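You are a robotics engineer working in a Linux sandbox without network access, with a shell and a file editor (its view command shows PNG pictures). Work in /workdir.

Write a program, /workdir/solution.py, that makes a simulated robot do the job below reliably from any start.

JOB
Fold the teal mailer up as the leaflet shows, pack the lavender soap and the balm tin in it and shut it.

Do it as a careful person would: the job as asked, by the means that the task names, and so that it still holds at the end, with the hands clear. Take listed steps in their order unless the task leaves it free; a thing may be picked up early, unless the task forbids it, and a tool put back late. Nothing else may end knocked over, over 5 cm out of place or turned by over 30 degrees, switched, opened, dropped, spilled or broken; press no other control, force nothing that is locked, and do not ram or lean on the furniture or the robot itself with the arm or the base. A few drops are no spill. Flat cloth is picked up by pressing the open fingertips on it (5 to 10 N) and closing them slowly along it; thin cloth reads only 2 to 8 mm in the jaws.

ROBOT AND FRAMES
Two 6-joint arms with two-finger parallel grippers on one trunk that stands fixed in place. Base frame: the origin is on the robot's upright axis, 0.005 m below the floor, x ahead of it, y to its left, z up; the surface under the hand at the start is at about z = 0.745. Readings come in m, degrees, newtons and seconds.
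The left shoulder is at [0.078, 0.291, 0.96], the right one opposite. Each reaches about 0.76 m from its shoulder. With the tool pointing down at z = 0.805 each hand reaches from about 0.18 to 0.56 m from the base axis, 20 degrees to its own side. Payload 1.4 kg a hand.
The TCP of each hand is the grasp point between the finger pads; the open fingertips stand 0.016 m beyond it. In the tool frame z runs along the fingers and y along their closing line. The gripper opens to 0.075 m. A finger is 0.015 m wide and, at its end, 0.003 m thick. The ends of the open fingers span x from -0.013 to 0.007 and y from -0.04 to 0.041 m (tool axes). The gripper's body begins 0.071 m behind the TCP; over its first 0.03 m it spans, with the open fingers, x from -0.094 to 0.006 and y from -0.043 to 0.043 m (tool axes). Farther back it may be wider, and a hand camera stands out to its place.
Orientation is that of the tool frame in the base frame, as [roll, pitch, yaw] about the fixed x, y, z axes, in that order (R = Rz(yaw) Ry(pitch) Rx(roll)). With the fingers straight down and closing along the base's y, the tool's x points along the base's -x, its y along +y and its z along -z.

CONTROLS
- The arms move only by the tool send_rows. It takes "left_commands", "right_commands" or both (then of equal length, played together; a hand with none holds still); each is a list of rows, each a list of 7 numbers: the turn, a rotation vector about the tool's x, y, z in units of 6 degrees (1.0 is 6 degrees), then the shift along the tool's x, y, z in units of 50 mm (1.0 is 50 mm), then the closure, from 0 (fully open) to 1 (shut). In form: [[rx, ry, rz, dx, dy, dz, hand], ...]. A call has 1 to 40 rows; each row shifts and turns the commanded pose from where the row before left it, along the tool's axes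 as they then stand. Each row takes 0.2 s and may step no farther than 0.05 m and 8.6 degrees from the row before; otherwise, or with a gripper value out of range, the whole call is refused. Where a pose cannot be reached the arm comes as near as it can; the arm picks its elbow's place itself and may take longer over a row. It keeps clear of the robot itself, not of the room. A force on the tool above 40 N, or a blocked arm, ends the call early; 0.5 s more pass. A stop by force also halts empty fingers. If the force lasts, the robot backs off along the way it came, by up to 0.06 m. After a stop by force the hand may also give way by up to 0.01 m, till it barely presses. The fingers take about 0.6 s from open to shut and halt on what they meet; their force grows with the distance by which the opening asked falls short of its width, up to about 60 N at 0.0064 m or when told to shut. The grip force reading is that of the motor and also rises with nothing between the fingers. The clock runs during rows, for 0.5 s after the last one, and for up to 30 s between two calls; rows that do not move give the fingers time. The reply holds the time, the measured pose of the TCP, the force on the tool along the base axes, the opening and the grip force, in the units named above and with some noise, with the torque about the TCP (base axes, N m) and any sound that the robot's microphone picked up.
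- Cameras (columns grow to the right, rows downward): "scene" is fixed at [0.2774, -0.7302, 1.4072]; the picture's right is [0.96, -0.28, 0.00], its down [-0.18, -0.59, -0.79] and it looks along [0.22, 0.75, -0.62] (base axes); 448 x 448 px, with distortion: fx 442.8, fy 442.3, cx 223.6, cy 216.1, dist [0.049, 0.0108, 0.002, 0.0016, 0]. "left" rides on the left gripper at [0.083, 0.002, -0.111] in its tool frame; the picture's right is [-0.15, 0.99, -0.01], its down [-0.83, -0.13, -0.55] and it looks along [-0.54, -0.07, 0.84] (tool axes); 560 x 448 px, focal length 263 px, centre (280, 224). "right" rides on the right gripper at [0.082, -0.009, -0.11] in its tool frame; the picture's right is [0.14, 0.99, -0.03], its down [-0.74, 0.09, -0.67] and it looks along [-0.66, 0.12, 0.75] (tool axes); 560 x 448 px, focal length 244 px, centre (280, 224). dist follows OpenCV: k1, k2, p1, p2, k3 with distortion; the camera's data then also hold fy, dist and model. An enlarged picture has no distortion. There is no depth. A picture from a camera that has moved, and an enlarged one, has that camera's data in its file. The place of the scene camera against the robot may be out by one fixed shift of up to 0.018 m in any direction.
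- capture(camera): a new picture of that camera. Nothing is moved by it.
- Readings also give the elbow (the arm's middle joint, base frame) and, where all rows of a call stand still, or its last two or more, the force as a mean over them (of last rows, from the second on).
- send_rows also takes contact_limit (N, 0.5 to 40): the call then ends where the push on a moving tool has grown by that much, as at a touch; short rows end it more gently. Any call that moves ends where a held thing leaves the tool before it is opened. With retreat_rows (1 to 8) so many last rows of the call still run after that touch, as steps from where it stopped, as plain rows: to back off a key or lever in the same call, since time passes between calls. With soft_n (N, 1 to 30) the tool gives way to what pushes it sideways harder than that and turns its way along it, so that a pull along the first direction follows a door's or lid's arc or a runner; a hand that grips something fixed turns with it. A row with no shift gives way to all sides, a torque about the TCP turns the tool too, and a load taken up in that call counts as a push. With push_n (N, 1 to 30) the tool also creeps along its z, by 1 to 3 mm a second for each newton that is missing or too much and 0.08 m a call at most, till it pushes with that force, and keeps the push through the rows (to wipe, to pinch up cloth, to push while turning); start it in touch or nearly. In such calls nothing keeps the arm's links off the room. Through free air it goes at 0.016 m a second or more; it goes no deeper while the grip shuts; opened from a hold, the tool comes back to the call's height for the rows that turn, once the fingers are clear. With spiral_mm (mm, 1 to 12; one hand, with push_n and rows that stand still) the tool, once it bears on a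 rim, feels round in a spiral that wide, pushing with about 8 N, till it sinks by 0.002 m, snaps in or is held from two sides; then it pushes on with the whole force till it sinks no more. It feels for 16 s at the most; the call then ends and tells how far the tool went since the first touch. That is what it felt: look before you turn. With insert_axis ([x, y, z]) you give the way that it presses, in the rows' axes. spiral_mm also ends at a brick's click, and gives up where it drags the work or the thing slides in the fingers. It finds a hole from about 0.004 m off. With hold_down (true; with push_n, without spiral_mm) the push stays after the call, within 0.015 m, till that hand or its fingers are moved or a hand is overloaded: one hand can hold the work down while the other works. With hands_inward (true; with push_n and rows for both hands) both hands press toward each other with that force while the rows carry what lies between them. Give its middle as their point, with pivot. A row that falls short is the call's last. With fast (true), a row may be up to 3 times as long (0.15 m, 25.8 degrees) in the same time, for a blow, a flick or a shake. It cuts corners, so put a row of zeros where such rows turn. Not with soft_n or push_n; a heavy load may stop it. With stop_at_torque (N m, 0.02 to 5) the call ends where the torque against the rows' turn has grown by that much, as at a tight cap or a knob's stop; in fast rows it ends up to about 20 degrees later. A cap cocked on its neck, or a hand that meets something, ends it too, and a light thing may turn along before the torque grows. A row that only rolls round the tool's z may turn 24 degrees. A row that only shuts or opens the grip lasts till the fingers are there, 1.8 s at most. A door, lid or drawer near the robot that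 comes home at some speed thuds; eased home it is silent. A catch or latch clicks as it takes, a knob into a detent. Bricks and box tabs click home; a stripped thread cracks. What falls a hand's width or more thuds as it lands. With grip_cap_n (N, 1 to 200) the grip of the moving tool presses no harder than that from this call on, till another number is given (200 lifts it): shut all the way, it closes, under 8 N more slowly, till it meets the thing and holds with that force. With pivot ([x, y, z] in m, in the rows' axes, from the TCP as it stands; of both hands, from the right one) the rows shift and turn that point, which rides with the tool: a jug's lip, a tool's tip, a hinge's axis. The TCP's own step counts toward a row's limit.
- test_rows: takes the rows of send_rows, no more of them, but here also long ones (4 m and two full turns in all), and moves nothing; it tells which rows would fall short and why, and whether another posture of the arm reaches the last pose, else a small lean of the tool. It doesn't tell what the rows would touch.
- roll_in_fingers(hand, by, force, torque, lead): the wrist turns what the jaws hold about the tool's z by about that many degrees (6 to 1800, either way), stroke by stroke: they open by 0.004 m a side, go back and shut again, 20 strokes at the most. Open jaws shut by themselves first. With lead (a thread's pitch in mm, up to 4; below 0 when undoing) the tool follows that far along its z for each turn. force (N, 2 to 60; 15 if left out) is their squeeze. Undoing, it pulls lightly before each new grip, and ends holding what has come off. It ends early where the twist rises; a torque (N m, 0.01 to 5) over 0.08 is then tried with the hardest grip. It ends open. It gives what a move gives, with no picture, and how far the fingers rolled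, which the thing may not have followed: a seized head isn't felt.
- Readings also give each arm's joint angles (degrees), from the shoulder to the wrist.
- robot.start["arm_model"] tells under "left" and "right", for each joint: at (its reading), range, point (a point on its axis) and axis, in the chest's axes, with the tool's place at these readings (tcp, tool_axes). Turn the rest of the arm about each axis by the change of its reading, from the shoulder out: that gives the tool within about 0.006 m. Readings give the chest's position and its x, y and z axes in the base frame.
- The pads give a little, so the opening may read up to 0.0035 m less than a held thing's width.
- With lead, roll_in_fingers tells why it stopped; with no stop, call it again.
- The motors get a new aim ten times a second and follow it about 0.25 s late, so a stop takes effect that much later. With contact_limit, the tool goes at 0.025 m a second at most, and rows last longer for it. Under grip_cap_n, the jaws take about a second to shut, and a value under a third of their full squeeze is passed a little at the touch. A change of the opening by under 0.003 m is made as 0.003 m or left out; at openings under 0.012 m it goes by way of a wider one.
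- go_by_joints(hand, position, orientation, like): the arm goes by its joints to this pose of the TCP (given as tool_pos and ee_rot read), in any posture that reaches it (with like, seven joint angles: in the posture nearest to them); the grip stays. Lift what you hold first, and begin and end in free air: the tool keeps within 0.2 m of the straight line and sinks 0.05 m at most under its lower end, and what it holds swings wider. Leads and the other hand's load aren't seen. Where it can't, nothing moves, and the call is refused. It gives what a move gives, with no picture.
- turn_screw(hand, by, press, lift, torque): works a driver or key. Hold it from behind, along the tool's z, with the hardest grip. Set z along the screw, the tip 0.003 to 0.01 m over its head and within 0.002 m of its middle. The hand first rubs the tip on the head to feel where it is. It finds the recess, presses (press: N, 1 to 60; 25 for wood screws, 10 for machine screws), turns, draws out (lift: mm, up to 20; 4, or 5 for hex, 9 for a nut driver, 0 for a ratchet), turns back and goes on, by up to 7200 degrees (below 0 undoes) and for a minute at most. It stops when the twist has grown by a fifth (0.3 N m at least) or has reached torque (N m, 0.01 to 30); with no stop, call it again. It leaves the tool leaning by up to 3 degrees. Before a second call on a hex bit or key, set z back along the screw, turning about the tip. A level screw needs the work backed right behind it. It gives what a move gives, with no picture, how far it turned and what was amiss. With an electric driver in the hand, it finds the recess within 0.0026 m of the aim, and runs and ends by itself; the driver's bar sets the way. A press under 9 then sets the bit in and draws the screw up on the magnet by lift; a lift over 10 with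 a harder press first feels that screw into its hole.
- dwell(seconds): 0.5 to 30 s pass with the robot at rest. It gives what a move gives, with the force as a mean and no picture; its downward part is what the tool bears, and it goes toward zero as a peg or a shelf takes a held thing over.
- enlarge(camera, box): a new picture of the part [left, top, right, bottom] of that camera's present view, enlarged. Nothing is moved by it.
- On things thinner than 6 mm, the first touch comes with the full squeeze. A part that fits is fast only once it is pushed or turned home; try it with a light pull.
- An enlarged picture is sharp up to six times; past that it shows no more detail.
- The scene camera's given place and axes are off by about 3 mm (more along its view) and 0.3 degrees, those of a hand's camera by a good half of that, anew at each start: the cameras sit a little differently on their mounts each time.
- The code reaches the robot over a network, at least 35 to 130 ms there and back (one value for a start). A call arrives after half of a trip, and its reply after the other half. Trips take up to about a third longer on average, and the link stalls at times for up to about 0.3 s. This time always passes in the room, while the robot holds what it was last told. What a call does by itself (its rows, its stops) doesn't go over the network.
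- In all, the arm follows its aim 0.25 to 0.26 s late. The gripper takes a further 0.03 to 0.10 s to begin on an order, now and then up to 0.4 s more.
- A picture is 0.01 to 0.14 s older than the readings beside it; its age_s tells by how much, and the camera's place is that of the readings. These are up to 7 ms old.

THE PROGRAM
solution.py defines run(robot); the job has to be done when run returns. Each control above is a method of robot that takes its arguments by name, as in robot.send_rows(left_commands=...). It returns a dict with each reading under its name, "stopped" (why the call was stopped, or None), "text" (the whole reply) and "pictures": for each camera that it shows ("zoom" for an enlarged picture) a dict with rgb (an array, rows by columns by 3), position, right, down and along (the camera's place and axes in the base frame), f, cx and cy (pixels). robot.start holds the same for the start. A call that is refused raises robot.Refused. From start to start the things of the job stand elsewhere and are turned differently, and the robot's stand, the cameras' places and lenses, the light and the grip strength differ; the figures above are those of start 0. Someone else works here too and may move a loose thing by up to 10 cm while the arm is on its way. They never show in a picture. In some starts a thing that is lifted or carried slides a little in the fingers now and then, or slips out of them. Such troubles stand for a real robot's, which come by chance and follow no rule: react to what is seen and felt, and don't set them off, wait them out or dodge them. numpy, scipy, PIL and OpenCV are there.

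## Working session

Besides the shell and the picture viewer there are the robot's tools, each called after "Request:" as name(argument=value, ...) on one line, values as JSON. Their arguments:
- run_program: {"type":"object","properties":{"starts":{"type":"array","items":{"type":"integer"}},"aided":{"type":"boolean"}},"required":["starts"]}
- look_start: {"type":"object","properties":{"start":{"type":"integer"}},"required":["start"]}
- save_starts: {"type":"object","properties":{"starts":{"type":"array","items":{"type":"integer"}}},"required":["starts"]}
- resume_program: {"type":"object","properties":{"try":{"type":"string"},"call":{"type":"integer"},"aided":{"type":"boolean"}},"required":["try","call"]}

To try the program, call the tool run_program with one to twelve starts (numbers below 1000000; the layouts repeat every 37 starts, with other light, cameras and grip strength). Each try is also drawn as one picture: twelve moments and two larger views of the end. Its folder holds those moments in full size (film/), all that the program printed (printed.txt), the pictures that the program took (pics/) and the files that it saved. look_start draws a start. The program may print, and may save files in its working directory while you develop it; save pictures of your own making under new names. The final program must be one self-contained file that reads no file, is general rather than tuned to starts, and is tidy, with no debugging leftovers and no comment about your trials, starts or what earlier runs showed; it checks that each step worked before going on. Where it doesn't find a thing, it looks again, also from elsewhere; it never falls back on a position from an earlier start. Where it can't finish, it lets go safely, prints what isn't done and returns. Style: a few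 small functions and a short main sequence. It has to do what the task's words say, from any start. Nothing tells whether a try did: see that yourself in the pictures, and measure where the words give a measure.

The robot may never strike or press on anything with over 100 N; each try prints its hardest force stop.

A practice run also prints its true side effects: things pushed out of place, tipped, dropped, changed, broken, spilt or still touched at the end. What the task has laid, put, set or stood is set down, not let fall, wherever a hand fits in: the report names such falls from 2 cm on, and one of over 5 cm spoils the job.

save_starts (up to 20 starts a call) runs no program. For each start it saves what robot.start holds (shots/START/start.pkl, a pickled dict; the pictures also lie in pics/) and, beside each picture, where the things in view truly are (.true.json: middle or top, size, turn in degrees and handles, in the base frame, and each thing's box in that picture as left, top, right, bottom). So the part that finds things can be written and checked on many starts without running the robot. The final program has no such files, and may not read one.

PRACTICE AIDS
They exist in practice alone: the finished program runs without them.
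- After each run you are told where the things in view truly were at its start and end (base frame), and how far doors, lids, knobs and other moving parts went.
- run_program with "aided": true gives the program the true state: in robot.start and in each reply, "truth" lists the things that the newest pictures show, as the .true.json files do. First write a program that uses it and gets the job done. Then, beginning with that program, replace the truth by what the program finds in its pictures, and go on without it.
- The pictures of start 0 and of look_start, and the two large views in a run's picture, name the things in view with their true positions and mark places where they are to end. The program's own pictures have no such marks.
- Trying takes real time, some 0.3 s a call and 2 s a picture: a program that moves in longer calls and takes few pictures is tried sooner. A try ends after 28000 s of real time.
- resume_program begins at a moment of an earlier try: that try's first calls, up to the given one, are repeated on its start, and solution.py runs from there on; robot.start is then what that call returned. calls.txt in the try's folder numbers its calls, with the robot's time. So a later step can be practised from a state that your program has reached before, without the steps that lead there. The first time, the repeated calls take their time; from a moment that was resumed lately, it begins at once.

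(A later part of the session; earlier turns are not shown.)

```bash
cd /workdir; ls; wc -l src/* dev/*.py; cat src/a_head.py src/b_arm.py
```

```text
dev
pics
runs
shots
solution.py
src
start0
tmp
   43 src/a_head.py
  238 src/b_arm.py
   75 src/c_mailer.py
  198 src/e_ops.py
    3 dev/build.py
   24 dev/calib.py
  101 dev/dbg.py
   64 dev/geo.py
   25 dev/kin.py
  137 dev/lib.py
   66 dev/model.py
  554 dev/sol.py
 1528 total
"""Folds a roll-end mailer, packs a soap and a tin in it and shuts it."""
from collections import namedtuple

import cv2
import numpy as np
from scipy.ndimage import map_coordinates
from scipy.spatial.transform import Rotation

X, Y, Z = np.eye(3)
ZERO = np.zeros(3)
MM = 0.001
SIDE = {"left": 1, "right": -1}
OTHER = {"left": "right", "right": "left"}


class Failure(Exception):
    """A step that could not be done."""


def unit(v):
    return np.asarray(v, float) / np.linalg.norm(v)


def rot(axis, degrees):
    x, y, z = unit(axis)
    k = np.array([[0, -z, y], [z, 0, -x], [-y, x, 0]])
    a = np.radians(degrees)
    return np.eye(3) + np.sin(a) * k + (1 - np.cos(a)) * k @ k


def rotvec(matrix):
    return Rotation.from_matrix(matrix).as_rotvec()


def matrix(vector):
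    return Rotation.from_rotvec(vector).as_matrix()


def tool(along, camera):
    """The tool's axes with the fingers pointing along one vector and the camera toward the other."""
    z = unit(along)
    x = unit(camera - z * (camera @ z))
    return np.column_stack([x, np.cross(z, x), z])


# ---------------------------------------------------------------- arms

# A waypoint: fingertips' place, tool axes, jaw opening (mm), and the load to exert there.
Way = namedtuple("Way", "tip axes gap force torque", defaults=(None, None, ZERO, ZERO))


class Arm:
    """One arm: its kinematics, the errors of its readings, and rows that allow for its soft joints."""

    JOINTS = [0, 1, 3, 4, 5, 6]
    TIP = np.array([0, 0, 0.016])
    STIFFNESS = np.array([80, 80, 80, 10, 10, 10.0])
    IDLE_FRICTION = np.array([0.6, 0.36, 0.42, 0.15, 0.165, 0.14])
    LOAD_FRICTION = np.array([0.18, 0.18, 0.18, 0.1, 0.12, 0.12])
    USUAL_ERRORS = np.r_[np.zeros(6), -0.15, 0.04, 0.04, 0.3, 0.1, 0.3, 0.1, 0.3]

    def __init__(self, name, start):
        model, chest = start["arm_model"][name], np.array([0, 0, 0.96])
        self.name = name
        self.zero = np.radians(model["at"])[self.JOINTS]
        self.limits = np.radians(model["range"])[self.JOINTS] + [0.03, -0.03]
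        self.limits[2, 0] = np.radians(21)
        self.points = np.array(model["point"])[self.JOINTS] + chest
        self.axes = [unit(model["axis"][j]) for j in self.JOINTS]
        self.tcp = np.array(model["tcp"]) + chest
        self.tool = matrix(rotvec(np.array(model["tool_axes"]).T))
        self.errors, self.mount = self.USUAL_ERRORS, np.zeros(6)
        self.gap, self.adrift = 75, False
        self.read(start)
        self.restart()

    def read(self, reply):
        self.pose = (np.array(reply[self.name + "_tool_pos"]),
                     Rotation.from_euler("xyz", reply[self.name + "_ee_rot"], degrees=True).as_matrix())
        self.angles = reply[self.name + "_joint angles"]
        self.q = self.inverse(*self.pose, np.radians(self.angles)[self.JOINTS])
        self.adrift |= any("out of reach" in key for key in reply)
        self.opening = reply[self.name + "_finger_gap"] / MM

    def restart(self):
        """Takes the measured pose as the commanded one, as the robot does after a stop."""
        self.command, self.goal = self.pose, self.q.copy()
        self.heading, self.trim, self.load = np.zeros((3, 6))

    def forward(self, q):
        """The TCP, the tool's axes, and each joint's point and axis."""
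        turn, shift, points, axes = np.eye(3), np.zeros(3), [], []
        for axis, point, angle in zip(self.axes, self.points, np.degrees(q - self.zero)):
            points.append(turn @ point + shift)
            axes.append(turn @ axis)
            turn = turn @ rot(axis, angle)
            shift = points[-1] - turn @ point
        return turn @ self.tcp + shift, turn @ self.tool, np.array(points), np.array(axes)

    def jacobian(self, q):
        tcp, frame, points, axes = self.forward(q)
        return np.vstack([np.cross(axes, tcp + frame @ self.TIP - points).T, axes.T])

    def inverse(self, tcp, frame, q):
        q = np.array(q, float)
        for _ in range(40):
            now, turned, points, axes = self.forward(q)
            miss = np.r_[tcp - now, rotvec(frame @ turned.T)]
            if np.abs(miss).max() < 1e-6:
                break
            jac = np.vstack([np.cross(axes, now - points).T, axes.T])
            step = np.linalg.solve(jac.T @ jac + 1e-7 * np.eye(6), jac.T @ miss)
            q += step * min(1, 0.4 / np.abs(step).max())
        return q

    def gravity(self, q):
        """The torque of the arm's weight on each joint."""
        tcp, frame, p, axes = self.forward(q)
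        centres = np.array([(p[1] + p[2]) / 2, (p[2] + p[3]) / 2, p[4], p[5], tcp + frame @ [-0.04, 0, -0.09]])
        weights = 9.8 * np.array([1.5, 1, 0.45, 0.4, 0.7])
        moments = np.array([weights[max(j - 1, 0):] @ (centres[max(j - 1, 0):] - p[j]) for j in range(6)])
        return moments[:, 0] * axes[:, 1] - moments[:, 1] * axes[:, 0]

    def error_terms(self, q, heading):
        """How offsets, backlash and sag under gravity turn the joints away from their readings."""
        load = self.gravity(q)
        return np.radians(np.hstack([np.eye(6), np.diag(heading)[:, :1], np.diag(load)[:, 1:5],
                                     np.diag(np.tanh(load / 0.05))[:, 3:]]))

    def corrected(self, q, heading):
        tcp, frame = self.forward(q + self.error_terms(q, heading) @ self.errors)[:2]
        return Way(tcp + frame @ self.TIP, frame)

    @property
    def now(self):
        return self.corrected(self.q, self.heading)

    @property
    def aim(self):
        return self.corrected(self.goal, np.zeros(6))

    def solve(self, tip, frame, near=None):
        """The joint readings at which the fingertips are truly at this pose."""
        if near is None:
            out = tip - 0.25 * frame[:, 2] - self.points[0]
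            near = np.r_[np.arctan2(out[1], out[0]), np.radians([35, 95, 45, 90, 0])]
            twist = self.forward(near)[1].T @ frame
            near[5] = np.arctan2(twist[1, 0] - twist[0, 1], twist[0, 0] + twist[1, 1]) * self.axes[5] @ self.tool[:, 2]
        q = true = self.inverse(tip - frame @ self.TIP, frame, near)
        for _ in range(2):
            q = true - self.error_terms(q, np.zeros(6)) @ self.errors
        return q

    def margin(self, tip, frame):
        """Degrees left to the nearest joint limit at this pose; below zero it is out of reach."""
        q = self.solve(tip, frame)
        if np.linalg.norm(self.corrected(q, np.zeros(6)).tip - tip) > 3 * MM:
            return -90
        return self.leeway(q)

    def leeway(self, q):
        return np.degrees(min((q - self.limits[:, 0]).min(), (self.limits[:, 1] - q).min()))

    def row(self, q):
        """The row that brings the joints to q against their friction and the load."""
        heading = np.clip(self.heading + (q - self.goal) / np.radians(0.1), -1, 1)
        self.trim = self.trim * np.clip(1 - np.abs(heading - self.heading), 0, 1) * np.exp(-np.abs(q - self.goal) / 0.2)
        self.heading, self.goal = heading, q
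        torque = self.jacobian(q).T @ self.load
        friction = self.IDLE_FRICTION + self.LOAD_FRICTION * np.abs(torque - self.gravity(q))
        lead = (torque + friction * heading) / self.STIFFNESS + self.trim
        tcp, frame = self.forward(np.clip(q + lead, *self.limits.T))[:2]
        place, axes = self.command
        turn, shift = rotvec(axes.T @ frame), axes.T @ (tcp - place)
        part = 1 / max(1, np.linalg.norm(turn) / np.radians(8.5), np.linalg.norm(shift) / 0.049)
        self.command = (place + axes @ shift * part, axes @ matrix(turn * part))
        return [float(v) for v in (*np.degrees(turn * part) / 6, *shift * part / 0.05, 1 - self.gap / 75)]

    def nudge(self):
        """A row that takes up what the joints have stopped short of their goal."""
        miss = self.goal - self.q
        miss[0] -= np.radians(self.errors[6]) * self.heading[0]
        off = np.abs(miss) > np.radians(0.1)
        self.trim = np.where(off, np.where(np.sign(miss) == self.heading, self.trim + 0.8 * miss, 0), self.trim)
        self.heading = np.where(off, np.sign(miss), self.heading)
        return self.row(self.goal)


class Rig:
    """Both arms, moved through waypoints."""

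    def __init__(self, robot):
        self.robot = robot
        self.arms = {hand: Arm(hand, robot.start) for hand in SIDE}

    def __getitem__(self, hand):
        return self.arms[hand]

    def send(self, rows, **options):
        """Plays the rows; tells whether they ran to their end."""
        for first in range(0, len(next(iter(rows.values()))), 40):
            reply = self.robot.send_rows(**{hand + "_commands": r[first:first + 40] for hand, r in rows.items()},
                                         **options)
            for arm in self.arms.values():
                arm.read(reply)
            if reply["stopped"]:
                for arm in self.arms.values():
                    arm.restart()
                return False
        return True

    def move_both(self, paths, step=25, turn=6, **options):
        """Moves the hands in straight lines and in step, by at most so many mm and degrees a row."""
        rows = {hand: [] for hand in paths}
        for ways in zip(*paths.values()):
            legs, count = [], 1
            for hand, way in zip(paths, ways):
                arm, start = self[hand], self[hand].aim
                shift = ZERO if way.tip is None else way.tip - start.tip
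                twist = ZERO if way.axes is None else rotvec(start.axes.T @ way.axes)
                arm.gap = arm.gap if way.gap is None else way.gap
                legs.append((arm, start, shift, twist, arm.load, np.r_[way.force, way.torque]))
                count = max(count, np.linalg.norm(shift) / MM / step, np.degrees(np.linalg.norm(twist)) / turn)
            for arm, start, shift, twist, before, after in legs:
                for t in np.linspace(0, 1, int(np.ceil(count - 0.05)) + 1)[1:]:
                    arm.load = before + t * (after - before)
                    q = arm.solve(start.tip + t * shift, start.axes @ matrix(t * twist), arm.goal)
                    if arm.leeway(q) < -4:
                        raise Failure(f"the {arm.name} hand cannot reach {start.tip + t * shift}")
                    rows[arm.name].append(arm.row(q))
        return self.send(rows, **options)

    def move(self, hand, *ways, **options):
        return self.move_both({hand: ways}, **options)

    def swing_both(self, paths):
        """Moves the hands through free air by their joints."""
        for hand in paths:
            if self[hand].adrift:
                self.anchor(hand)
        rows = {hand: [] for hand in paths}
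        for ways in zip(*paths.values()):
            legs = [(self[hand], self[hand].goal, self[hand].solve(way.tip, way.axes), way.gap)
                    for hand, way in zip(paths, ways)]
            count = 1
            for arm, start, end, _ in legs:
                poses = [arm.forward(start + t * (end - start)) for t in np.linspace(0, 1, 5)]
                for a, b in zip(poses, poses[1:]):
                    count = max(count, 4 * np.linalg.norm(b[0] - a[0]) / 0.035,
                                4 * np.degrees(np.linalg.norm(rotvec(a[1].T @ b[1]))) / 7.5)
            for arm, start, end, gap in legs:
                arm.gap, arm.load = arm.gap if gap is None else gap, np.zeros(6)
                rows[arm.name] += [arm.row(start + t * (end - start)) for t in np.linspace(0, 1, int(count) + 2)[1:]]
        return self.send(rows)

    def swing(self, hand, *ways):
        return self.swing_both({hand: ways})

    def shift(self, hand, by, gap=None, **options):
        return self.move(hand, Way(self[hand].aim.tip + by, gap=gap), **options)

    def settle(self, *hands, within=1.2):
        for _ in range(3):
            late = [h for h in hands if np.linalg.norm(self[h].now.tip - self[h].aim.tip) > within * MM]
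            if late:
                self.send({hand: [self[hand].nudge()] for hand in late})

    def jaws(self, hand, gap, **options):
        """Opens or shuts the jaws where they are; gives the opening that they reach."""
        self[hand].gap = gap
        self.send({hand: [[0, 0, 0, 0, 0, 0, 1 - gap / 75]]}, **options)
        return self[hand].opening

    def anchor(self, hand):
        """Sets the commanded pose anew, after rows that fell short have left it unknown."""
        arm = self[hand]
        arm.restart()
        place, axes = arm.command
        arm.read(self.robot.go_by_joints(hand=hand, position=place.tolist(), like=arm.angles,
                                         orientation=Rotation.from_matrix(axes).as_euler("xyz", degrees=True).tolist()))
        arm.adrift = False
```

```bash
cd /workdir; cat src/c_mailer.py src/e_ops.py
```

```text
# ---------------------------------------------------------------- the mailer's shape

def cut_out():
    """The blank's panels: parent, a point on the crease, the crease's axis, and the outline (mm).

    x runs to the mailer's right and y toward its lid. A side panel's name ends in the sign of its x.
    """
    def whole(half):
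        return half + [(-x, y) for x, y in half[::-1]]

    panels = {
        "base": (None, None, None, whole([(88.3, -56.5), (88.3, 56.5)])),
        "front": ("base", -56.5 * Y, -X, whole([(4, -111.3), (9, -115), (11, -121.5), (85, -121.5), (85, -56.5)])),
        "back": ("base", 56.5 * Y, X, whole([(85, 56.5), (85, 121.4)])),
        "lid": ("back", 121.4 * Y, X, whole([(77, 121.4), (77, 231.1)])),
        "tuck": ("lid", 231.1 * Y, X,
                 whole([(72.3, 231.1), (72.3, 270), (70.5, 278), (66.5, 284.5), (60, 288.7), (52, 290.3)])),
    }
    ear = [(85, 60), (134, 60), (137.5, 64), (137.5, 103.5), (113, 117.3), (85, 119.3)]
    for s in (1, -1):
        for name, parent, crease, outline in (
                ("front ear", "front", 85, [(x, -y) for x, y in ear[::-1]]),
                ("back ear", "back", 85, ear),
                ("outer", "base", 88.3, [(88.3, -57.8), (153.3, -57.8), (153.3, 57.8), (88.3, 57.8)]),
                ("top", ("outer", s), 153.3, [(153.3, -53.5), (160, -53.5), (160, 53.5), (153.3, 53.5)]),
                ("inner", ("top", s), 160, [(160, -53.3), (223.5, -50.5), (223.5, 50.5), (160, 53.3)]),
                ("wing", "lid", 77, [(77, 124.5), (95, 130), (104, 135.6), (116, 147.3), (132.7, 171),
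                                     (132.7, 205.3), (77, 224.5)])):
            panels[name, s] = (parent, s * crease * X, -s * Y, [(s * x, y) for x, y in outline][::s])
    return panels


PANELS = cut_out()


class Mailer:
    """Where the mailer is, and how far each crease is folded (degrees)."""

    def __init__(self, centre, yaw, folds=(), tilt=np.eye(3)):
        self.centre, self.yaw, self.folds, self.tilt = np.array(centre, float), yaw, dict(folds), tilt

    def folded(self, folds):
        return Mailer(self.centre, self.yaw, {**self.folds, **folds}, self.tilt)

    def tipped(self, point, axis, angle):
        """The mailer turned about a line that is given in its own axes."""
        tilt = self.tilt @ rot(axis, angle)
        return Mailer(self.at(*point) - rot(Z, self.yaw) @ tilt @ point * MM, self.yaw, self.folds, tilt)

    def frame(self, panel="base"):
        parent, crease, axis, _ = PANELS[panel]
        if parent is None:
            return rot(Z, self.yaw) @ self.tilt, self.centre
        axes, origin = self.frame(parent)
        turned = axes @ rot(axis, self.folds.get(panel, 0))
        return turned, origin + (axes - turned) @ crease * MM

    def axes(self, panel="base"):
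        return self.frame(panel)[0]

    def at(self, x, y, z=0, panel="base"):
        """Where a point of the flat blank (mm) is when it rides with that panel."""
        axes, origin = self.frame(panel)
        return origin + axes @ np.array([x, y, z]) * MM


def on_blank(x, y):
    return any(cv2.pointPolygonTest(np.float32(panel[3]), (x, y), False) >= 0 for panel in PANELS.values())


# Places well inside the flat blank's outline.
SPOTS = MM * np.array([(x, y, 0) for x in range(-210, 211, 15) for y in range(-105, 280, 15)
                       if all(on_blank(x + i, y + j) for i in (-12, 12) for j in (-12, 12))])


# ---------------------------------------------------------------- steps

def wrap(degrees):
    return (degrees + 180) % 360 - 180


def reaching(arm, tip, gap=None, force=ZERO):
    """A waypoint with the fingers down, leaning out from the shoulder as far as the reach asks."""
    out = (tip - arm.points[0]) * [1, 1, 0]
    lean = np.clip((np.linalg.norm(out) - 0.34) / 0.3, 0, 0.65)
    return Way(tip, tool(lean * unit(out) - np.sqrt(1 - lean ** 2) * Z, -out), gap, force)


def back_off(way, distance):
    """The waypoint drawn back along its fingers (mm)."""
    return Way(way.tip - way.axes[:, 2] * distance * MM, way.axes, way.gap)


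def raised(way, height):
    return Way(way.tip + height * MM * Z, way.axes, way.gap)


def slide(rig, box, goal):
    """Drags the flat blank under a fingertip of each hand, set as far apart as they can be."""
    turn = wrap(goal.yaw - box.yaw)
    tracks = np.array([box.centre + t * (goal.centre - box.centre) + SPOTS @ rot(Z, box.yaw + t * turn).T
                       for t in np.linspace(0, 1, 9)])
    stray = np.maximum(np.abs(tracks[..., 0] - 0.41).max(0) - 0.1, 0)
    paths = {}
    for hand, s in SIDE.items():
        tips = tracks[:, np.argmax(s * tracks[4, :, 1] - 5 * stray)]
        paths[hand] = [reaching(rig[hand], tip, 0, 4.5 * unit(ahead + 1e-6) - 8 * Z)
                       for tip, ahead in zip(tips, np.gradient(tips, axis=0))]
    rig.swing_both({hand: [raised(ways[0], 90)] for hand, ways in paths.items()})
    rig.move_both({hand: [raised(ways[0], height) for height in (12, 6, 0)] for hand, ways in paths.items()})
    rig.move_both(paths, step=12)
    rig.move_both({hand: [raised(rig[hand].now, height) for height in (-4, 4, 90)] for hand in SIDE})


def line_up(rig, eyes):
    """Slides the blank to the middle with its lid to one side; gives the hand at its front."""
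    hand = "left" if np.cos(np.radians(eyes.box.yaw)) < 0 else "right"
    for _ in range(6):
        box = eyes.box
        turn = wrap(90 + SIDE[hand] * 75 - box.yaw)
        goal = Mailer(box.centre * Z, box.yaw + turn / np.ceil(abs(turn) / 55 + 0.01))
        span = SPOTS @ goal.axes().T
        goal.centre += 0.365 * X - (span.max(0) + span.min(0)) / 2
        if abs(turn) < 7 and np.linalg.norm(goal.centre - box.centre) < 20 * MM:
            return hand
        slide(rig, box, goal)
        eyes.look(goal)
    raise Failure("the blank does not slide into place")


def hold_down(rig, hand, way):
    rig.swing(hand, raised(way, 110))
    rig.move(hand, raised(way, 10))
    rig.move(hand, raised(way, 0), way._replace(force=way.force * Z), step=4)


def let_go(rig, hand, height=110):
    rig.move(hand, *[raised(rig[hand].now, h) for h in (-3, 5, height)])


def pry(rig, hand, holder, crease, edge, angle, push):
    """Presses a fingertip against a flat flap's edge and lifts it about its crease."""
    out = unit(edge - crease)
    axis = np.cross(out, Z)
    axes = tool(-Z, -np.sign(axis[0]) * axis)
    foot = edge - 1.5 * MM * Z
    beside = Way(foot + 7 * MM * out, axes, 0)
    rig.swing(hand, raised(beside, 70))
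    rig.move(hand, raised(beside, 10), step=12)
    rig.settle(hand)
    rig.move(hand, beside, beside._replace(force=-Z), step=2)
    foot = foot - 0.32 * push * MM * out
    rig.move_both({hand: [Way(beside.tip - 4 * MM * out, force=-3 * out - Z), Way(foot, force=-push * out - Z)],
                   OTHER[hand]: [holder, holder._replace(force=holder.force + 0.4 * push * out)]}, step=1)
    arc = [Way(crease + rot(axis, a) @ (foot - crease), rot(axis, a / 3) @ axes, 0,
               push * rot(axis, a) @ (min(a / 30, 0.33) * Z - out)) for a in np.linspace(0, angle, 30)]
    rig.move(hand, *arc, step=3)
    tip = rig[hand].now.tip
    rig.move(hand, Way(tip), Way(tip + 30 * MM * unit(tip - crease)), step=10)


def face_grip(box, panel, s, x, y, z=0, gap=0, lean=0.36):
    """The jaws across a panel at the front or the lid's end, coming over its free edge from side s."""
    near = s * X
    return Way(box.at(x, y, z, panel), box.axes(panel) @ tool(-np.sign(y) * Y - lean * near, near), gap)


def raise_front(rig, eyes, hand):
    box, s = eyes.box, SIDE[hand]
    x = -28 * s
    holder = Way(box.at(x, 30), box.axes() @ rot(X, -40) @ tool(-Z, s * X), 0, -26 * Z)
    hold_down(rig, OTHER[hand], holder)
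    box = eyes.look(box)
    pry(rig, hand, holder, box.at(x, -56.5), box.at(x, -121.5), 45, 14)
    box = eyes.look(box.folded({"front": 12}))

    def tip(out, height, force=ZERO, tilt=28):
        return Way(box.at(x, -56.5 - out, height), box.axes() @ rot(X, tilt) @ tool(-Z - 0.2 * s * X, s * X), 0, force)

    def pushing(angle):
        wall = box.folded({"front": angle})
        return tip(0, 0, wall.axes("front") @ [0, angle / 40, 4.5])._replace(tip=wall.at(x, -108, -4, "front"))

    rig.move(hand, tip(90, 50), tip(80, 8))
    rig.move(hand, tip(72, 2), tip(56, 2), *map(pushing, range(15, 126, 10)), step=5)
    eyes.look()
    let_go(rig, OTHER[hand], 60)
    for a, f in ((135, 10), (145, 20), (150, 25), (155, 30), (155, 30), (160, 33), (160, 33)):
        rig.move(hand, *[pushing(a)._replace(force=-f * Z)] * 4, step=2)
        eyes.look()
    rig.move(hand, *[raised(pushing(a), 0) for a in (150, 130, 110, 90, 60)])
    eyes.look()


def parked(hand, box):
    s = SIDE[hand]
    return Way(np.array([0.3, s * 0.3, box.centre[2] + 0.2]), tool(-Z, s * Y - X), 75)


def raise_back(rig, eyes, hand):
    box, holder, s = eyes.box, OTHER[hand], -SIDE[hand]
    pry(rig, hand, rig[holder].aim._replace(force=-6 * Z), box.at(-25 * s, 121.4), box.at(-25 * s, 290.3), 50, 6)
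    box = eyes.look(box.folded({"lid": 15}))

    def grip(back, lid, push=0, press=0, gap=0):
        bent = box.folded({"back": back, "lid": lid})
        way, force = face_grip(bent, "lid", s, 42 * s, 212, 0, gap, 0.9), box.axes() @ [0, -push, -press]
        return way._replace(force=force, torque=np.cross(bent.at(0, 121.4, 0, "back") - way.tip, force))

    start = grip(0, 25, gap=75)
    outside = start._replace(tip=start.tip + box.axes() @ [40 * s, 85, 0] * MM)
    rig.swing(hand, raised(outside, 40))
    rig.move(hand, raised(outside, 6), raised(start, 6), step=12)
    rig.move(hand, start._replace(gap=20))
    rig.jaws(hand, 0, grip_cap_n=50)
    stages = [(10, 20, 2, 0), (20, 15, 6, 0), (30, 10, 9, 0), (45, 5, 9, 1), (60, 0, 8, 1), (90, 0, 5, 1), (105, 0, 5, 2),
              (120, -8, 5, 3), (135, -20, 4, 5), (147, -32, 2, 8), (125, -15, 1, 3), (100, -5, 0, 1), (74, 3, 0, 0)]
    ways = [grip(*stage) for stage in stages]
    stays = [face_grip(box.folded({"front": np.interp(back, [74, 110], [72, 52])}), "front", s, -28 * s, -91)
             ._replace(force=box.axes() @ [0, 0.4 * push * (back < 80), -3]) for back, _, push, _ in stages]
    rig.move_both({hand: ways, holder: stays}, step=10)
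    release(rig, hand, box)
    box = Mailer([0.37, 0.02 * s, box.centre[2]], 90 + s * 145, {"front": 72, "back": 72, "lid": 0})
    rig.move(holder, face_grip(box, "front", s, -28 * s, -91), step=10, turn=4)
    release(rig, holder, box)
    return eyes.look(box)


def release(rig, hand, box):
    rig.jaws(hand, 35)
    rig.move(hand, back_off(rig[hand].aim, 100))
    rig.swing(hand, parked(hand, box))


def front_hold(box, hand, gap=0):
    s = -SIDE[hand]
    return face_grip(box, "front", s, 35 * s, -95, 0, gap, 0.6)


def hold_front(rig, eyes, hand):
    box = eyes.box
    way = front_hold(box, hand, 40)
    rig.swing(hand, back_off(way, 70))
    rig.move(hand, way, step=15)
    rig.jaws(hand, 0, grip_cap_n=50)
    box = Mailer([0.385, 0, box.centre[2]], -90, box.folds)
    rig.move(hand, front_hold(box, hand), front_hold(box, hand)._replace(force=-8 * Z), step=10, turn=4)
    return eyes.look(box)


def ear_path(box, ear, last=145):
    name, s = ear
    wall = name.split()[0]
    back = 1 if wall == "back" else -1
    axes = box.axes() @ tool(-s * X - 0.75 * Z + 0.1 * Y, s * X)
    return [Way(box.folded({ear: a}).at(s * (128 - a / 20), back * 78, -5, ear), axes, 0) for a in range(-20, last + 1, 15)]


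def fold_ear(rig, eyes, hand, ear):
    box = eyes.box
    path = ear_path(box, ear)
    rig.swing(hand, path[0]._replace(tip=path[0].tip + box.axes() @ [50 * ear[1], 0, 20] * MM))
    rig.move(hand, *path, step=8)
    rig.shift(hand, box.axes() @ [110 * ear[1], 0, 10] * MM)


def side_way(box, s, out, height, tilt, gap, y=0):
    """The jaws across a side wall, with the inner fingertip so far out from its foot and so high (mm)."""
    axes = box.axes() @ rot(Y, s * tilt) @ tool(0.3 * Y - Z, -Y)
    across = box.axes() @ rot(Y, s * tilt) @ X * s
    return Way(box.at(s * (88.3 + out), y, height) + across * gap / 2 * MM, axes, gap)
```

```bash
cd /workdir; cat dev/dbg.py dev/geo.py dev/build.py; cat solution.py
```

```text
import sys,os,builtins,pickle; sys.path.insert(0,'/workdir/dev')
import sol
from geo import *
def print(*a):
    if 'runs' not in os.getcwd(): return builtins.print(*a)
    for f in ('log.txt','/workdir/tmp/log.txt'):
        with open(f,'a') as o: builtins.print(*a,file=o)
NAMES={'front wall':'front','back wall':'back','lid':'lid','tuck flap':'tuck'}
for w,s in(('left',-1),('right',1)):
    for a,b in(('front ear','front ear'),('back ear','back ear'),('outer wall','outer'),('wall top','top'),('inner wall','inner'),('lid wing','wing')): NAMES[w+' '+a]=(b,s)
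def short(k): return k[0].upper() if isinstance(k,str) else ''.join(w[0] for w in k[0].split())+'+-'[k[1]<0]
class Spy:
    """wraps robot: counts calls, keeps truth"""
    def __init__(s,robot,state=None):
        open('/workdir/tmp/log.txt','w').close(); s.robot=robot; s.start=robot.start; s.Refused=robot.Refused; s.pics=[]; s.verbose=False; s.chunk=40; s.n=0; s.T={}; s.mem={}; s.r=robot.start
        if state:
            arms,s.sc,s.n,s.T,s.mem=pickle.load(open('/workdir/runs/'+state+'.pkl','rb')); s.rig=Rig.__new__(Rig); s.rig.__dict__.update(arms); s.rig.robot=s
        else: s.sc=robot.start['pictures']['scene']; s.rig=Rig(s)
        s.take(robot.start)
    def take(s,r):
        for t in r.get('truth') or []: s.T[t['name']]=t
    def __getattr__(s,name):
        def call(**kw):
            n=max([len(v) for k,v in kw.items() if k.endswith('_commands')]+[0])
            if n>s.chunk:
                for i in range(0,n,s.chunk):
                    r=call(**{k:v[i:i+s.chunk] if k.endswith('_commands') else v for k,v in kw.items()})
                    if r['stopped']: break
                return r
            r=getattr(s.robot,name)(**kw); s.n+=1; s.take(r)
            if 'left_tool_pos' in r: s.r=r
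            ex={k:v for k,v in r.items() if not(k.startswith(('left_','right_','chest','left joints','right joints','stopped in')) or k in('text','time_s','truth','pictures','stops so far')) and v}
            if ex: print('   #',s.n,str(ex)[:260])
            if s.verbose and name=='send_rows': [a.read(r) for a in s.rig.arms.values()]; s.log('.',[h for h in SIDE if h+'_commands' in kw])
            return r
        return call
    def mark(s,name):
        pickle.dump(({k:v for k,v in s.rig.__dict__.items() if k!='robot'},s.sc,s.n,s.T,s.mem),open(name+'.pkl','wb')); print('MARK',os.path.basename(os.getcwd())+'/'+name,'call',s.n)
    def box(s):
        m=s.T['teal mailer']; b=Mailer(m['centre'],m['yaw'],{NAMES[k[12:]]:t['now'] for k,t in s.T.items() if 'now' in t})
        P=[(b.at(*PANELS[NAMES[t['name'][12:]]][1]+([0,np.mean([min(p[1] for p in PANELS[NAMES[t['name'][12:]]][3]),max(p[1] for p in PANELS[NAMES[t['name'][12:]]][3])]),0] if not isinstance(NAMES[t['name'][12:]],str) else 0),NAMES[t['name'][12:]]),t['pivot']) for t in s.r.get('truth') or [] if 'now' in t and 'ear' not in t['name'] and 'wing' not in t['name']]
        if len(P)>2 and m['tilt']<2:
            a,c=(np.array([b.centre]+[p[i] for p in P]) for i in(0,1)); a0,c0=a-a.mean(0),c-c.mean(0)
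            d=np.clip(np.degrees(np.cross(a0,c0)[:,2].sum()/(a0[:,:2]**2).sum()),-.5,.5); b.yaw+=d
        return b
    def log(s,tag='',hs=()):
        o=f"[{s.n}] {tag} "
        if 'teal mailer' not in s.T: return print(o)
        m=s.T['teal mailer']; b=s.box(); o+=f"box{(b.centre*1000).round().astype(int)} y{b.yaw:.0f} t{m['tilt']} "
        for h in ([hs] if isinstance(hs,str) else hs):
            a=s.rig[h]; o+=f"{h[0]}{(b.axes().T@(a.now.tip-b.centre)*1000).round().astype(int)} e{(b.axes().T@(a.now.tip-a.aim.tip)*1000).round().astype(int)} f{(b.axes().T@s.r[h+'_wrist_force']).round().astype(int)} g{a.opening:.1f} "
        print(' '.join(o.split()).replace('[ ','[')+' '+' '.join(f"{short(k)}{v:.0f}" for k in PANELS for v in [b.folds.get(k,0)] if abs(v)>1.4))
    def add(s,I,tag):
        I=cv2.resize(I,(int(I.shape[1]*336/I.shape[0]),336),interpolation=cv2.INTER_AREA); c=(I.shape[1]-336)//2; I=np.ascontiguousarray(I[:,c:c+336]); cv2.putText(I,f'{s.n} {tag}',(3,14),0,0.5,(255,0,0),1)
        s.pics.append(I); k=(len(s.pics)-1)//12
        for d in('','/workdir/tmp/'): sheet(s.pics[12*k:],f'{d}sheet{k}.png')
    def snap(s,tag='',w=0.17,at=None,cam='scene'):
        if cam!='scene': im=s.capture(camera=cam)['pictures'][cam]
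        else:
            sc=s.sc; d=(s.box().centre+0.05*Z if at is None else at)-sc['position']; z=d@sc['along']; u=sc['cx']+sc['f']*d@sc['right']/z; v=sc['cy']+sc['f']*d@sc['down']/z; k=sc['f']*w/z
            hh,ww=sc['rgb'].shape[:2]; k=min(k,hh/2-1); u=np.clip(u,k,ww-k); v=np.clip(v,k,hh-k)
            im=s.enlarge(camera='scene',box=[int(u-k),int(v-k),int(u+k),int(v+k)])['pictures']['zoom']
        s.add((255*(im['rgb']/255)**.7).astype(np.uint8),tag)
    def draw(s,tag='',az=200,el=30,w=0.17):
        b=s.box(); s.add(render(b,[(s.rig[h].now,s.rig[h].opening) for h in SIDE],b.centre+0.06*Z,az,el,w),tag)
def calibrate_dev(d,m):
    import model
    rig=d.rig; obs=[]
    for h in SIDE:
        for w in view_poses(rig[h],m):
            rig.swing(h,w); im=d.capture(camera=h)['pictures'][h]; C=model.camR(im); f=model.fitflat(im,C.T@m.axes(),C.T@(m.centre-im['position']))
            if f and f[3]>80 and f[4]<1: obs.append((h,rig[h].q.copy(),rig[h].heading.copy(),im,f))
            else: print('bad view',h,f and f[3:5])
        rig.swing(h,park(h,m))
    MU=np.r_[Arm.USUAL_ERRORS,np.zeros(6)]; SD=np.r_[1,1,1,2,2,2,0.08,0.04,0.04,0.2,0.2,0.3,0.2,0.3,[0.2]*3,[2]*3]; n=20; rows=[];ys=[]; c=m.centre;B=m.axes()
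    for h,q,side,im,f in obs:
        a=rig[h]; R,t,info=f[:3]; C=model.camR(im); Ct=B@R.T; pt=c-Ct@t; dR=Ct@C.T
        p,Rt=a.forward(q)[:2]; tip=p+Rt@a.TIP; lever=tip-im['position']; e=np.r_[pt+dR@lever-tip,rotvec(dR)]
        M=np.zeros((6,2*n+4)); k=list(SIDE).index(h)*n; g=np.radians(1)
        M[:,k:k+n]=np.hstack([a.jacobian(q)@a.error_terms(q,side),np.vstack([np.cross(Rt.T,lever).T,Rt])*g,np.vstack([Rt,0*Rt])*1e-3])
        M[:3,-4:-1]=-np.eye(3)*1e-3; M[:,-1]=-np.r_[np.cross(Z,tip-c),Z]*g
        G=np.block([[Ct@np.cross(np.eye(3),C.T@lever).T,Ct],[Ct,np.zeros((3,3))]])
        S=G@np.linalg.inv(info)@G.T+np.diag([0.0006**2]*3+[np.radians(.13)**2]*3); L=np.linalg.inv(np.linalg.cholesky(S)); rows.append(L@M); ys.append(L@e)
    rows=np.array(rows); ys=np.array(ys); mu=np.r_[MU,MU,0,0,0,0]; sd=np.r_[SD,SD,.5,.5,.5,.3]; w=np.ones(len(ys))
    for it in range(5):
        M=(rows*w[:,None,None]).reshape(-1,len(mu)); y=(ys*w[:,None]).ravel()
        x=mu+np.linalg.solve(M.T@M+np.diag(sd**-2.),M.T@(y-M@mu)); r=np.linalg.norm(ys-rows@x,axis=1); w=1/np.sqrt(1+(r/5)**2)
    for i,h in enumerate(SIDE): rig[h].errors=x[i*n:i*n+14]; rig[h].mount=x[i*n+14:i*n+20]; print(h,np.round(x[i*n:i*n+n],2).tolist())
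    print('box',x[-4:],'res',r)
def park(h,m): s=SIDE[h]; return Way(np.array([.3,s*.3,m.centre[2]+.2]),tool(-Z,-X+s*Y),75)
def view_poses(arm,m):
    s=SIDE[arm.name]; out=[]
    for y,x,hgt,az,side,fwd in((.22,.37,.14,180,45,0),(.12,.42,.12,170,25,15),(.15,.33,.15,120,0,0),(.2,.42,.16,70,25,0),(.05,.3,.14,150,0,15),(.03,.36,.13,90,0,0),(-.02,.4,.13,200,20,20),(.06,.33,.13,190,-25,15)):
        R=rot(X,-s*side)@rot(Y,-fwd)@tool(-Z,rot(Z,s*az)@X); w=Way(np.array([x,s*y,m.centre[2]+hgt]),R,75)
        if arm.margin(w.tip,R)>3: out.append(w)
        else: print('unreachable view',y,x)
    return out
class TrueEyes:
    def __init__(s,d): s.d=d; s.box=d.box()
    def look(s,*a,**k):
        s.box=s.d.box(); s.d.log('look',list(SIDE)); return s.box
# offline geometry: gripper point clouds, clearance, simple renderer
import sys; sys.path.insert(0,'/workdir/dev')
from sol import *
import pickle
from scipy.spatial import ConvexHull, cKDTree
np.set_printoptions(precision=1,suppress=True,linewidth=200)
def boxv(x,y,z): return np.array([(a,b,c) for a in x for b in y for c in z],float)
def cyl(c,ax,r,h,n=12):
    F=tool(np.array(ax,float),np.array([.3,.5,.8])); t=np.arange(n)*2*np.pi/n
    return np.array([np.array(c)+F@[r*np.cos(a),r*np.sin(a),k*h/2] for a in t for k in(-1,1)])
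def parts(gap):
    g=gap/2; P={}
    for s in(1,-1):
        P['f%d'%s]=np.array([(x,s*(g+k*t),z) for x,z,t in((6,16,3),(-7,16,3),(6,-12,6),(-35,-12,6)) for k in(0,1)],float)
        P['F%d'%s]=np.array([(x,s*(g+k*t),z) for x,z,t in((6,-12,6),(-35,-12,6),(6,-60,18),(-62,-38,14),(-80,-60,18)) for k in(0,1)],float)
    P['plate']=boxv((-96,6),(-45,45),(-60,-85)); P['motor']=cyl((-44,0,-130),Z,30,90); P['cam']=boxv((77,103),(-16,16),(-109,-135)); P['brk']=boxv((0,80),(-8,8),(-128,-136))
    P['wrist']=cyl((-44,0,-190),X,32,80)
    return P
def solids(way,gap): return {k:way.tip+(v*MM-Arm.TIP)@way.axes.T for k,v in parts(gap).items()}
def inpoly(poly,p): return np.array([cv2.pointPolygonTest(np.array(poly,'f'),(float(x),float(y)),False)>=0 for x,y in p])
_PP={}
def panelpts(k):
    if k not in _PP:
        a=np.array(PANELS[k][3],float); g=np.mgrid[a[:,0].min():a[:,0].max():4,a[:,1].min():a[:,1].max():4].reshape(2,-1).T
        e=np.vstack([np.linspace(p,q,int(np.linalg.norm(q-p)/3)+2) for p,q in zip(a,np.roll(a,-1,0))]); g=np.vstack([g[inpoly(a,g)],e]); _PP[k]=np.c_[g,0*g[:,0]]*MM
    return _PP[k]
def sd(v,P): E=ConvexHull(v).equations; return (P@E[:,:3].T+E[:,3]).max(1)
def nm(k): return k if isinstance(k,str) else k[0]+'+-'[k[1]<0]
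def clear(way,gap,m,z0,lim=6):
    S=solids(way,gap); out=[]
    for k,v in S.items():
        d=(v[:,2].min()-z0)/MM
        if d<lim: out.append(f'{k}:table {d:.0f}')
        if m:
            for p in PANELS:
                R,t=m.frame(p); d=sd(v,panelpts(p)@R.T+t).min()/MM-1.5
                if d<lim: out.append(f'{k}:{nm(p)} {d:.0f}')
    return out
def dense(v):
    h=ConvexHull(v); w=np.random.default_rng(0).dirichlet([.4]*3,30); return np.vstack([v]+[w@v[t] for t in h.simplices])
def between(w1,g1,w2,g2):
    A=solids(w1,g1);B=solids(w2,g2)
    return min((round(sd(a,dense(b)).min()/MM),k,j) for k,a in A.items() for j,b in B.items())
def render(m,hands,at,az=200,el=30,w=0.25,n=336,z0=None):
    d=-rot(Z,az)@rot(Y,-el)@X; r=unit(np.cross(d,Z)); C=np.column_stack([r,np.cross(d,r),d]); T=[]
    pr=lambda P:((np.array(P)-at)@C)*[n/2/w,n/2/w,1]+[n/2,n/2,0]
    if m:
        for k,v in PANELS.items():
            nr=m.axes(k)[:,2]; T.append(([m.at(x,y,0,k) for x,y in v[3]],nr,(90,200,200) if nr@d<0 else (40,150,110),1))
    for (way,gap),col in zip(hands,((200,130,110),(130,130,220))):
        for v in solids(way,gap).values():
            h=ConvexHull(v); T+=[(v[t],e[:3],col,0) for t,e in zip(h.simplices,h.equations) if e[:3]@d<0]
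    I=np.full((n,n,3),235,np.uint8); D=np.full((n,n),9.); yy,xx=np.mgrid[:n,:n]
    for P,nr,col,edge in T:
        u=pr(P); M=np.zeros((n,n),np.uint8); q=(u[:,:2]*16).astype(np.int32); cv2.fillPoly(M,[q],1,shift=4)
        if edge: cv2.polylines(M,[q],True,2,shift=4)
        k=M>0; a=np.linalg.lstsq(np.c_[u[:,:2],np.ones(len(u))],u[:,2],rcond=None)[0]; z=np.clip(a[0]*xx[k]+a[1]*yy[k]+a[2],u[:,2].min(),u[:,2].max())-(M[k]==2)*.001
        ok=z<D[k]; i,j=yy[k][ok],xx[k][ok]; D[i,j]=z[ok]; I[i,j]=np.where((M[i,j]==2)[:,None],20,np.array(col)*(0.55+0.45*abs(nr@unit(d-Z+.4*r))))
    return I
def sheet(ims,path='/workdir/tmp/a.png',cols=4):
    ims=list(ims)+[0*ims[0]]*(-len(ims)%cols if len(ims)>cols else 0)
    cv2.imwrite(path,np.vstack([np.hstack(ims[i:i+cols]) for i in range(0,len(ims),cols)])[...,::-1])
def arms(s=0):
    r=pickle.load(open(f'/workdir/shots/{s}/start.pkl','rb')); return {h:Arm(h,r) for h in SIDE}
import glob
src=''.join(open(f).read() for f in sorted(glob.glob('/workdir/src/*.py')))
open('/workdir/dev/sol.py','w').write(src)
import sys; sys.path.insert(0,'/workdir/dev')
from dbg import *
def run(robot):
    d=Spy(robot,'034_start0/a'); rig=d.rig; eyes=TrueEyes(d)
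    raise_front(rig,eyes,'left'); d.mark('a')
```

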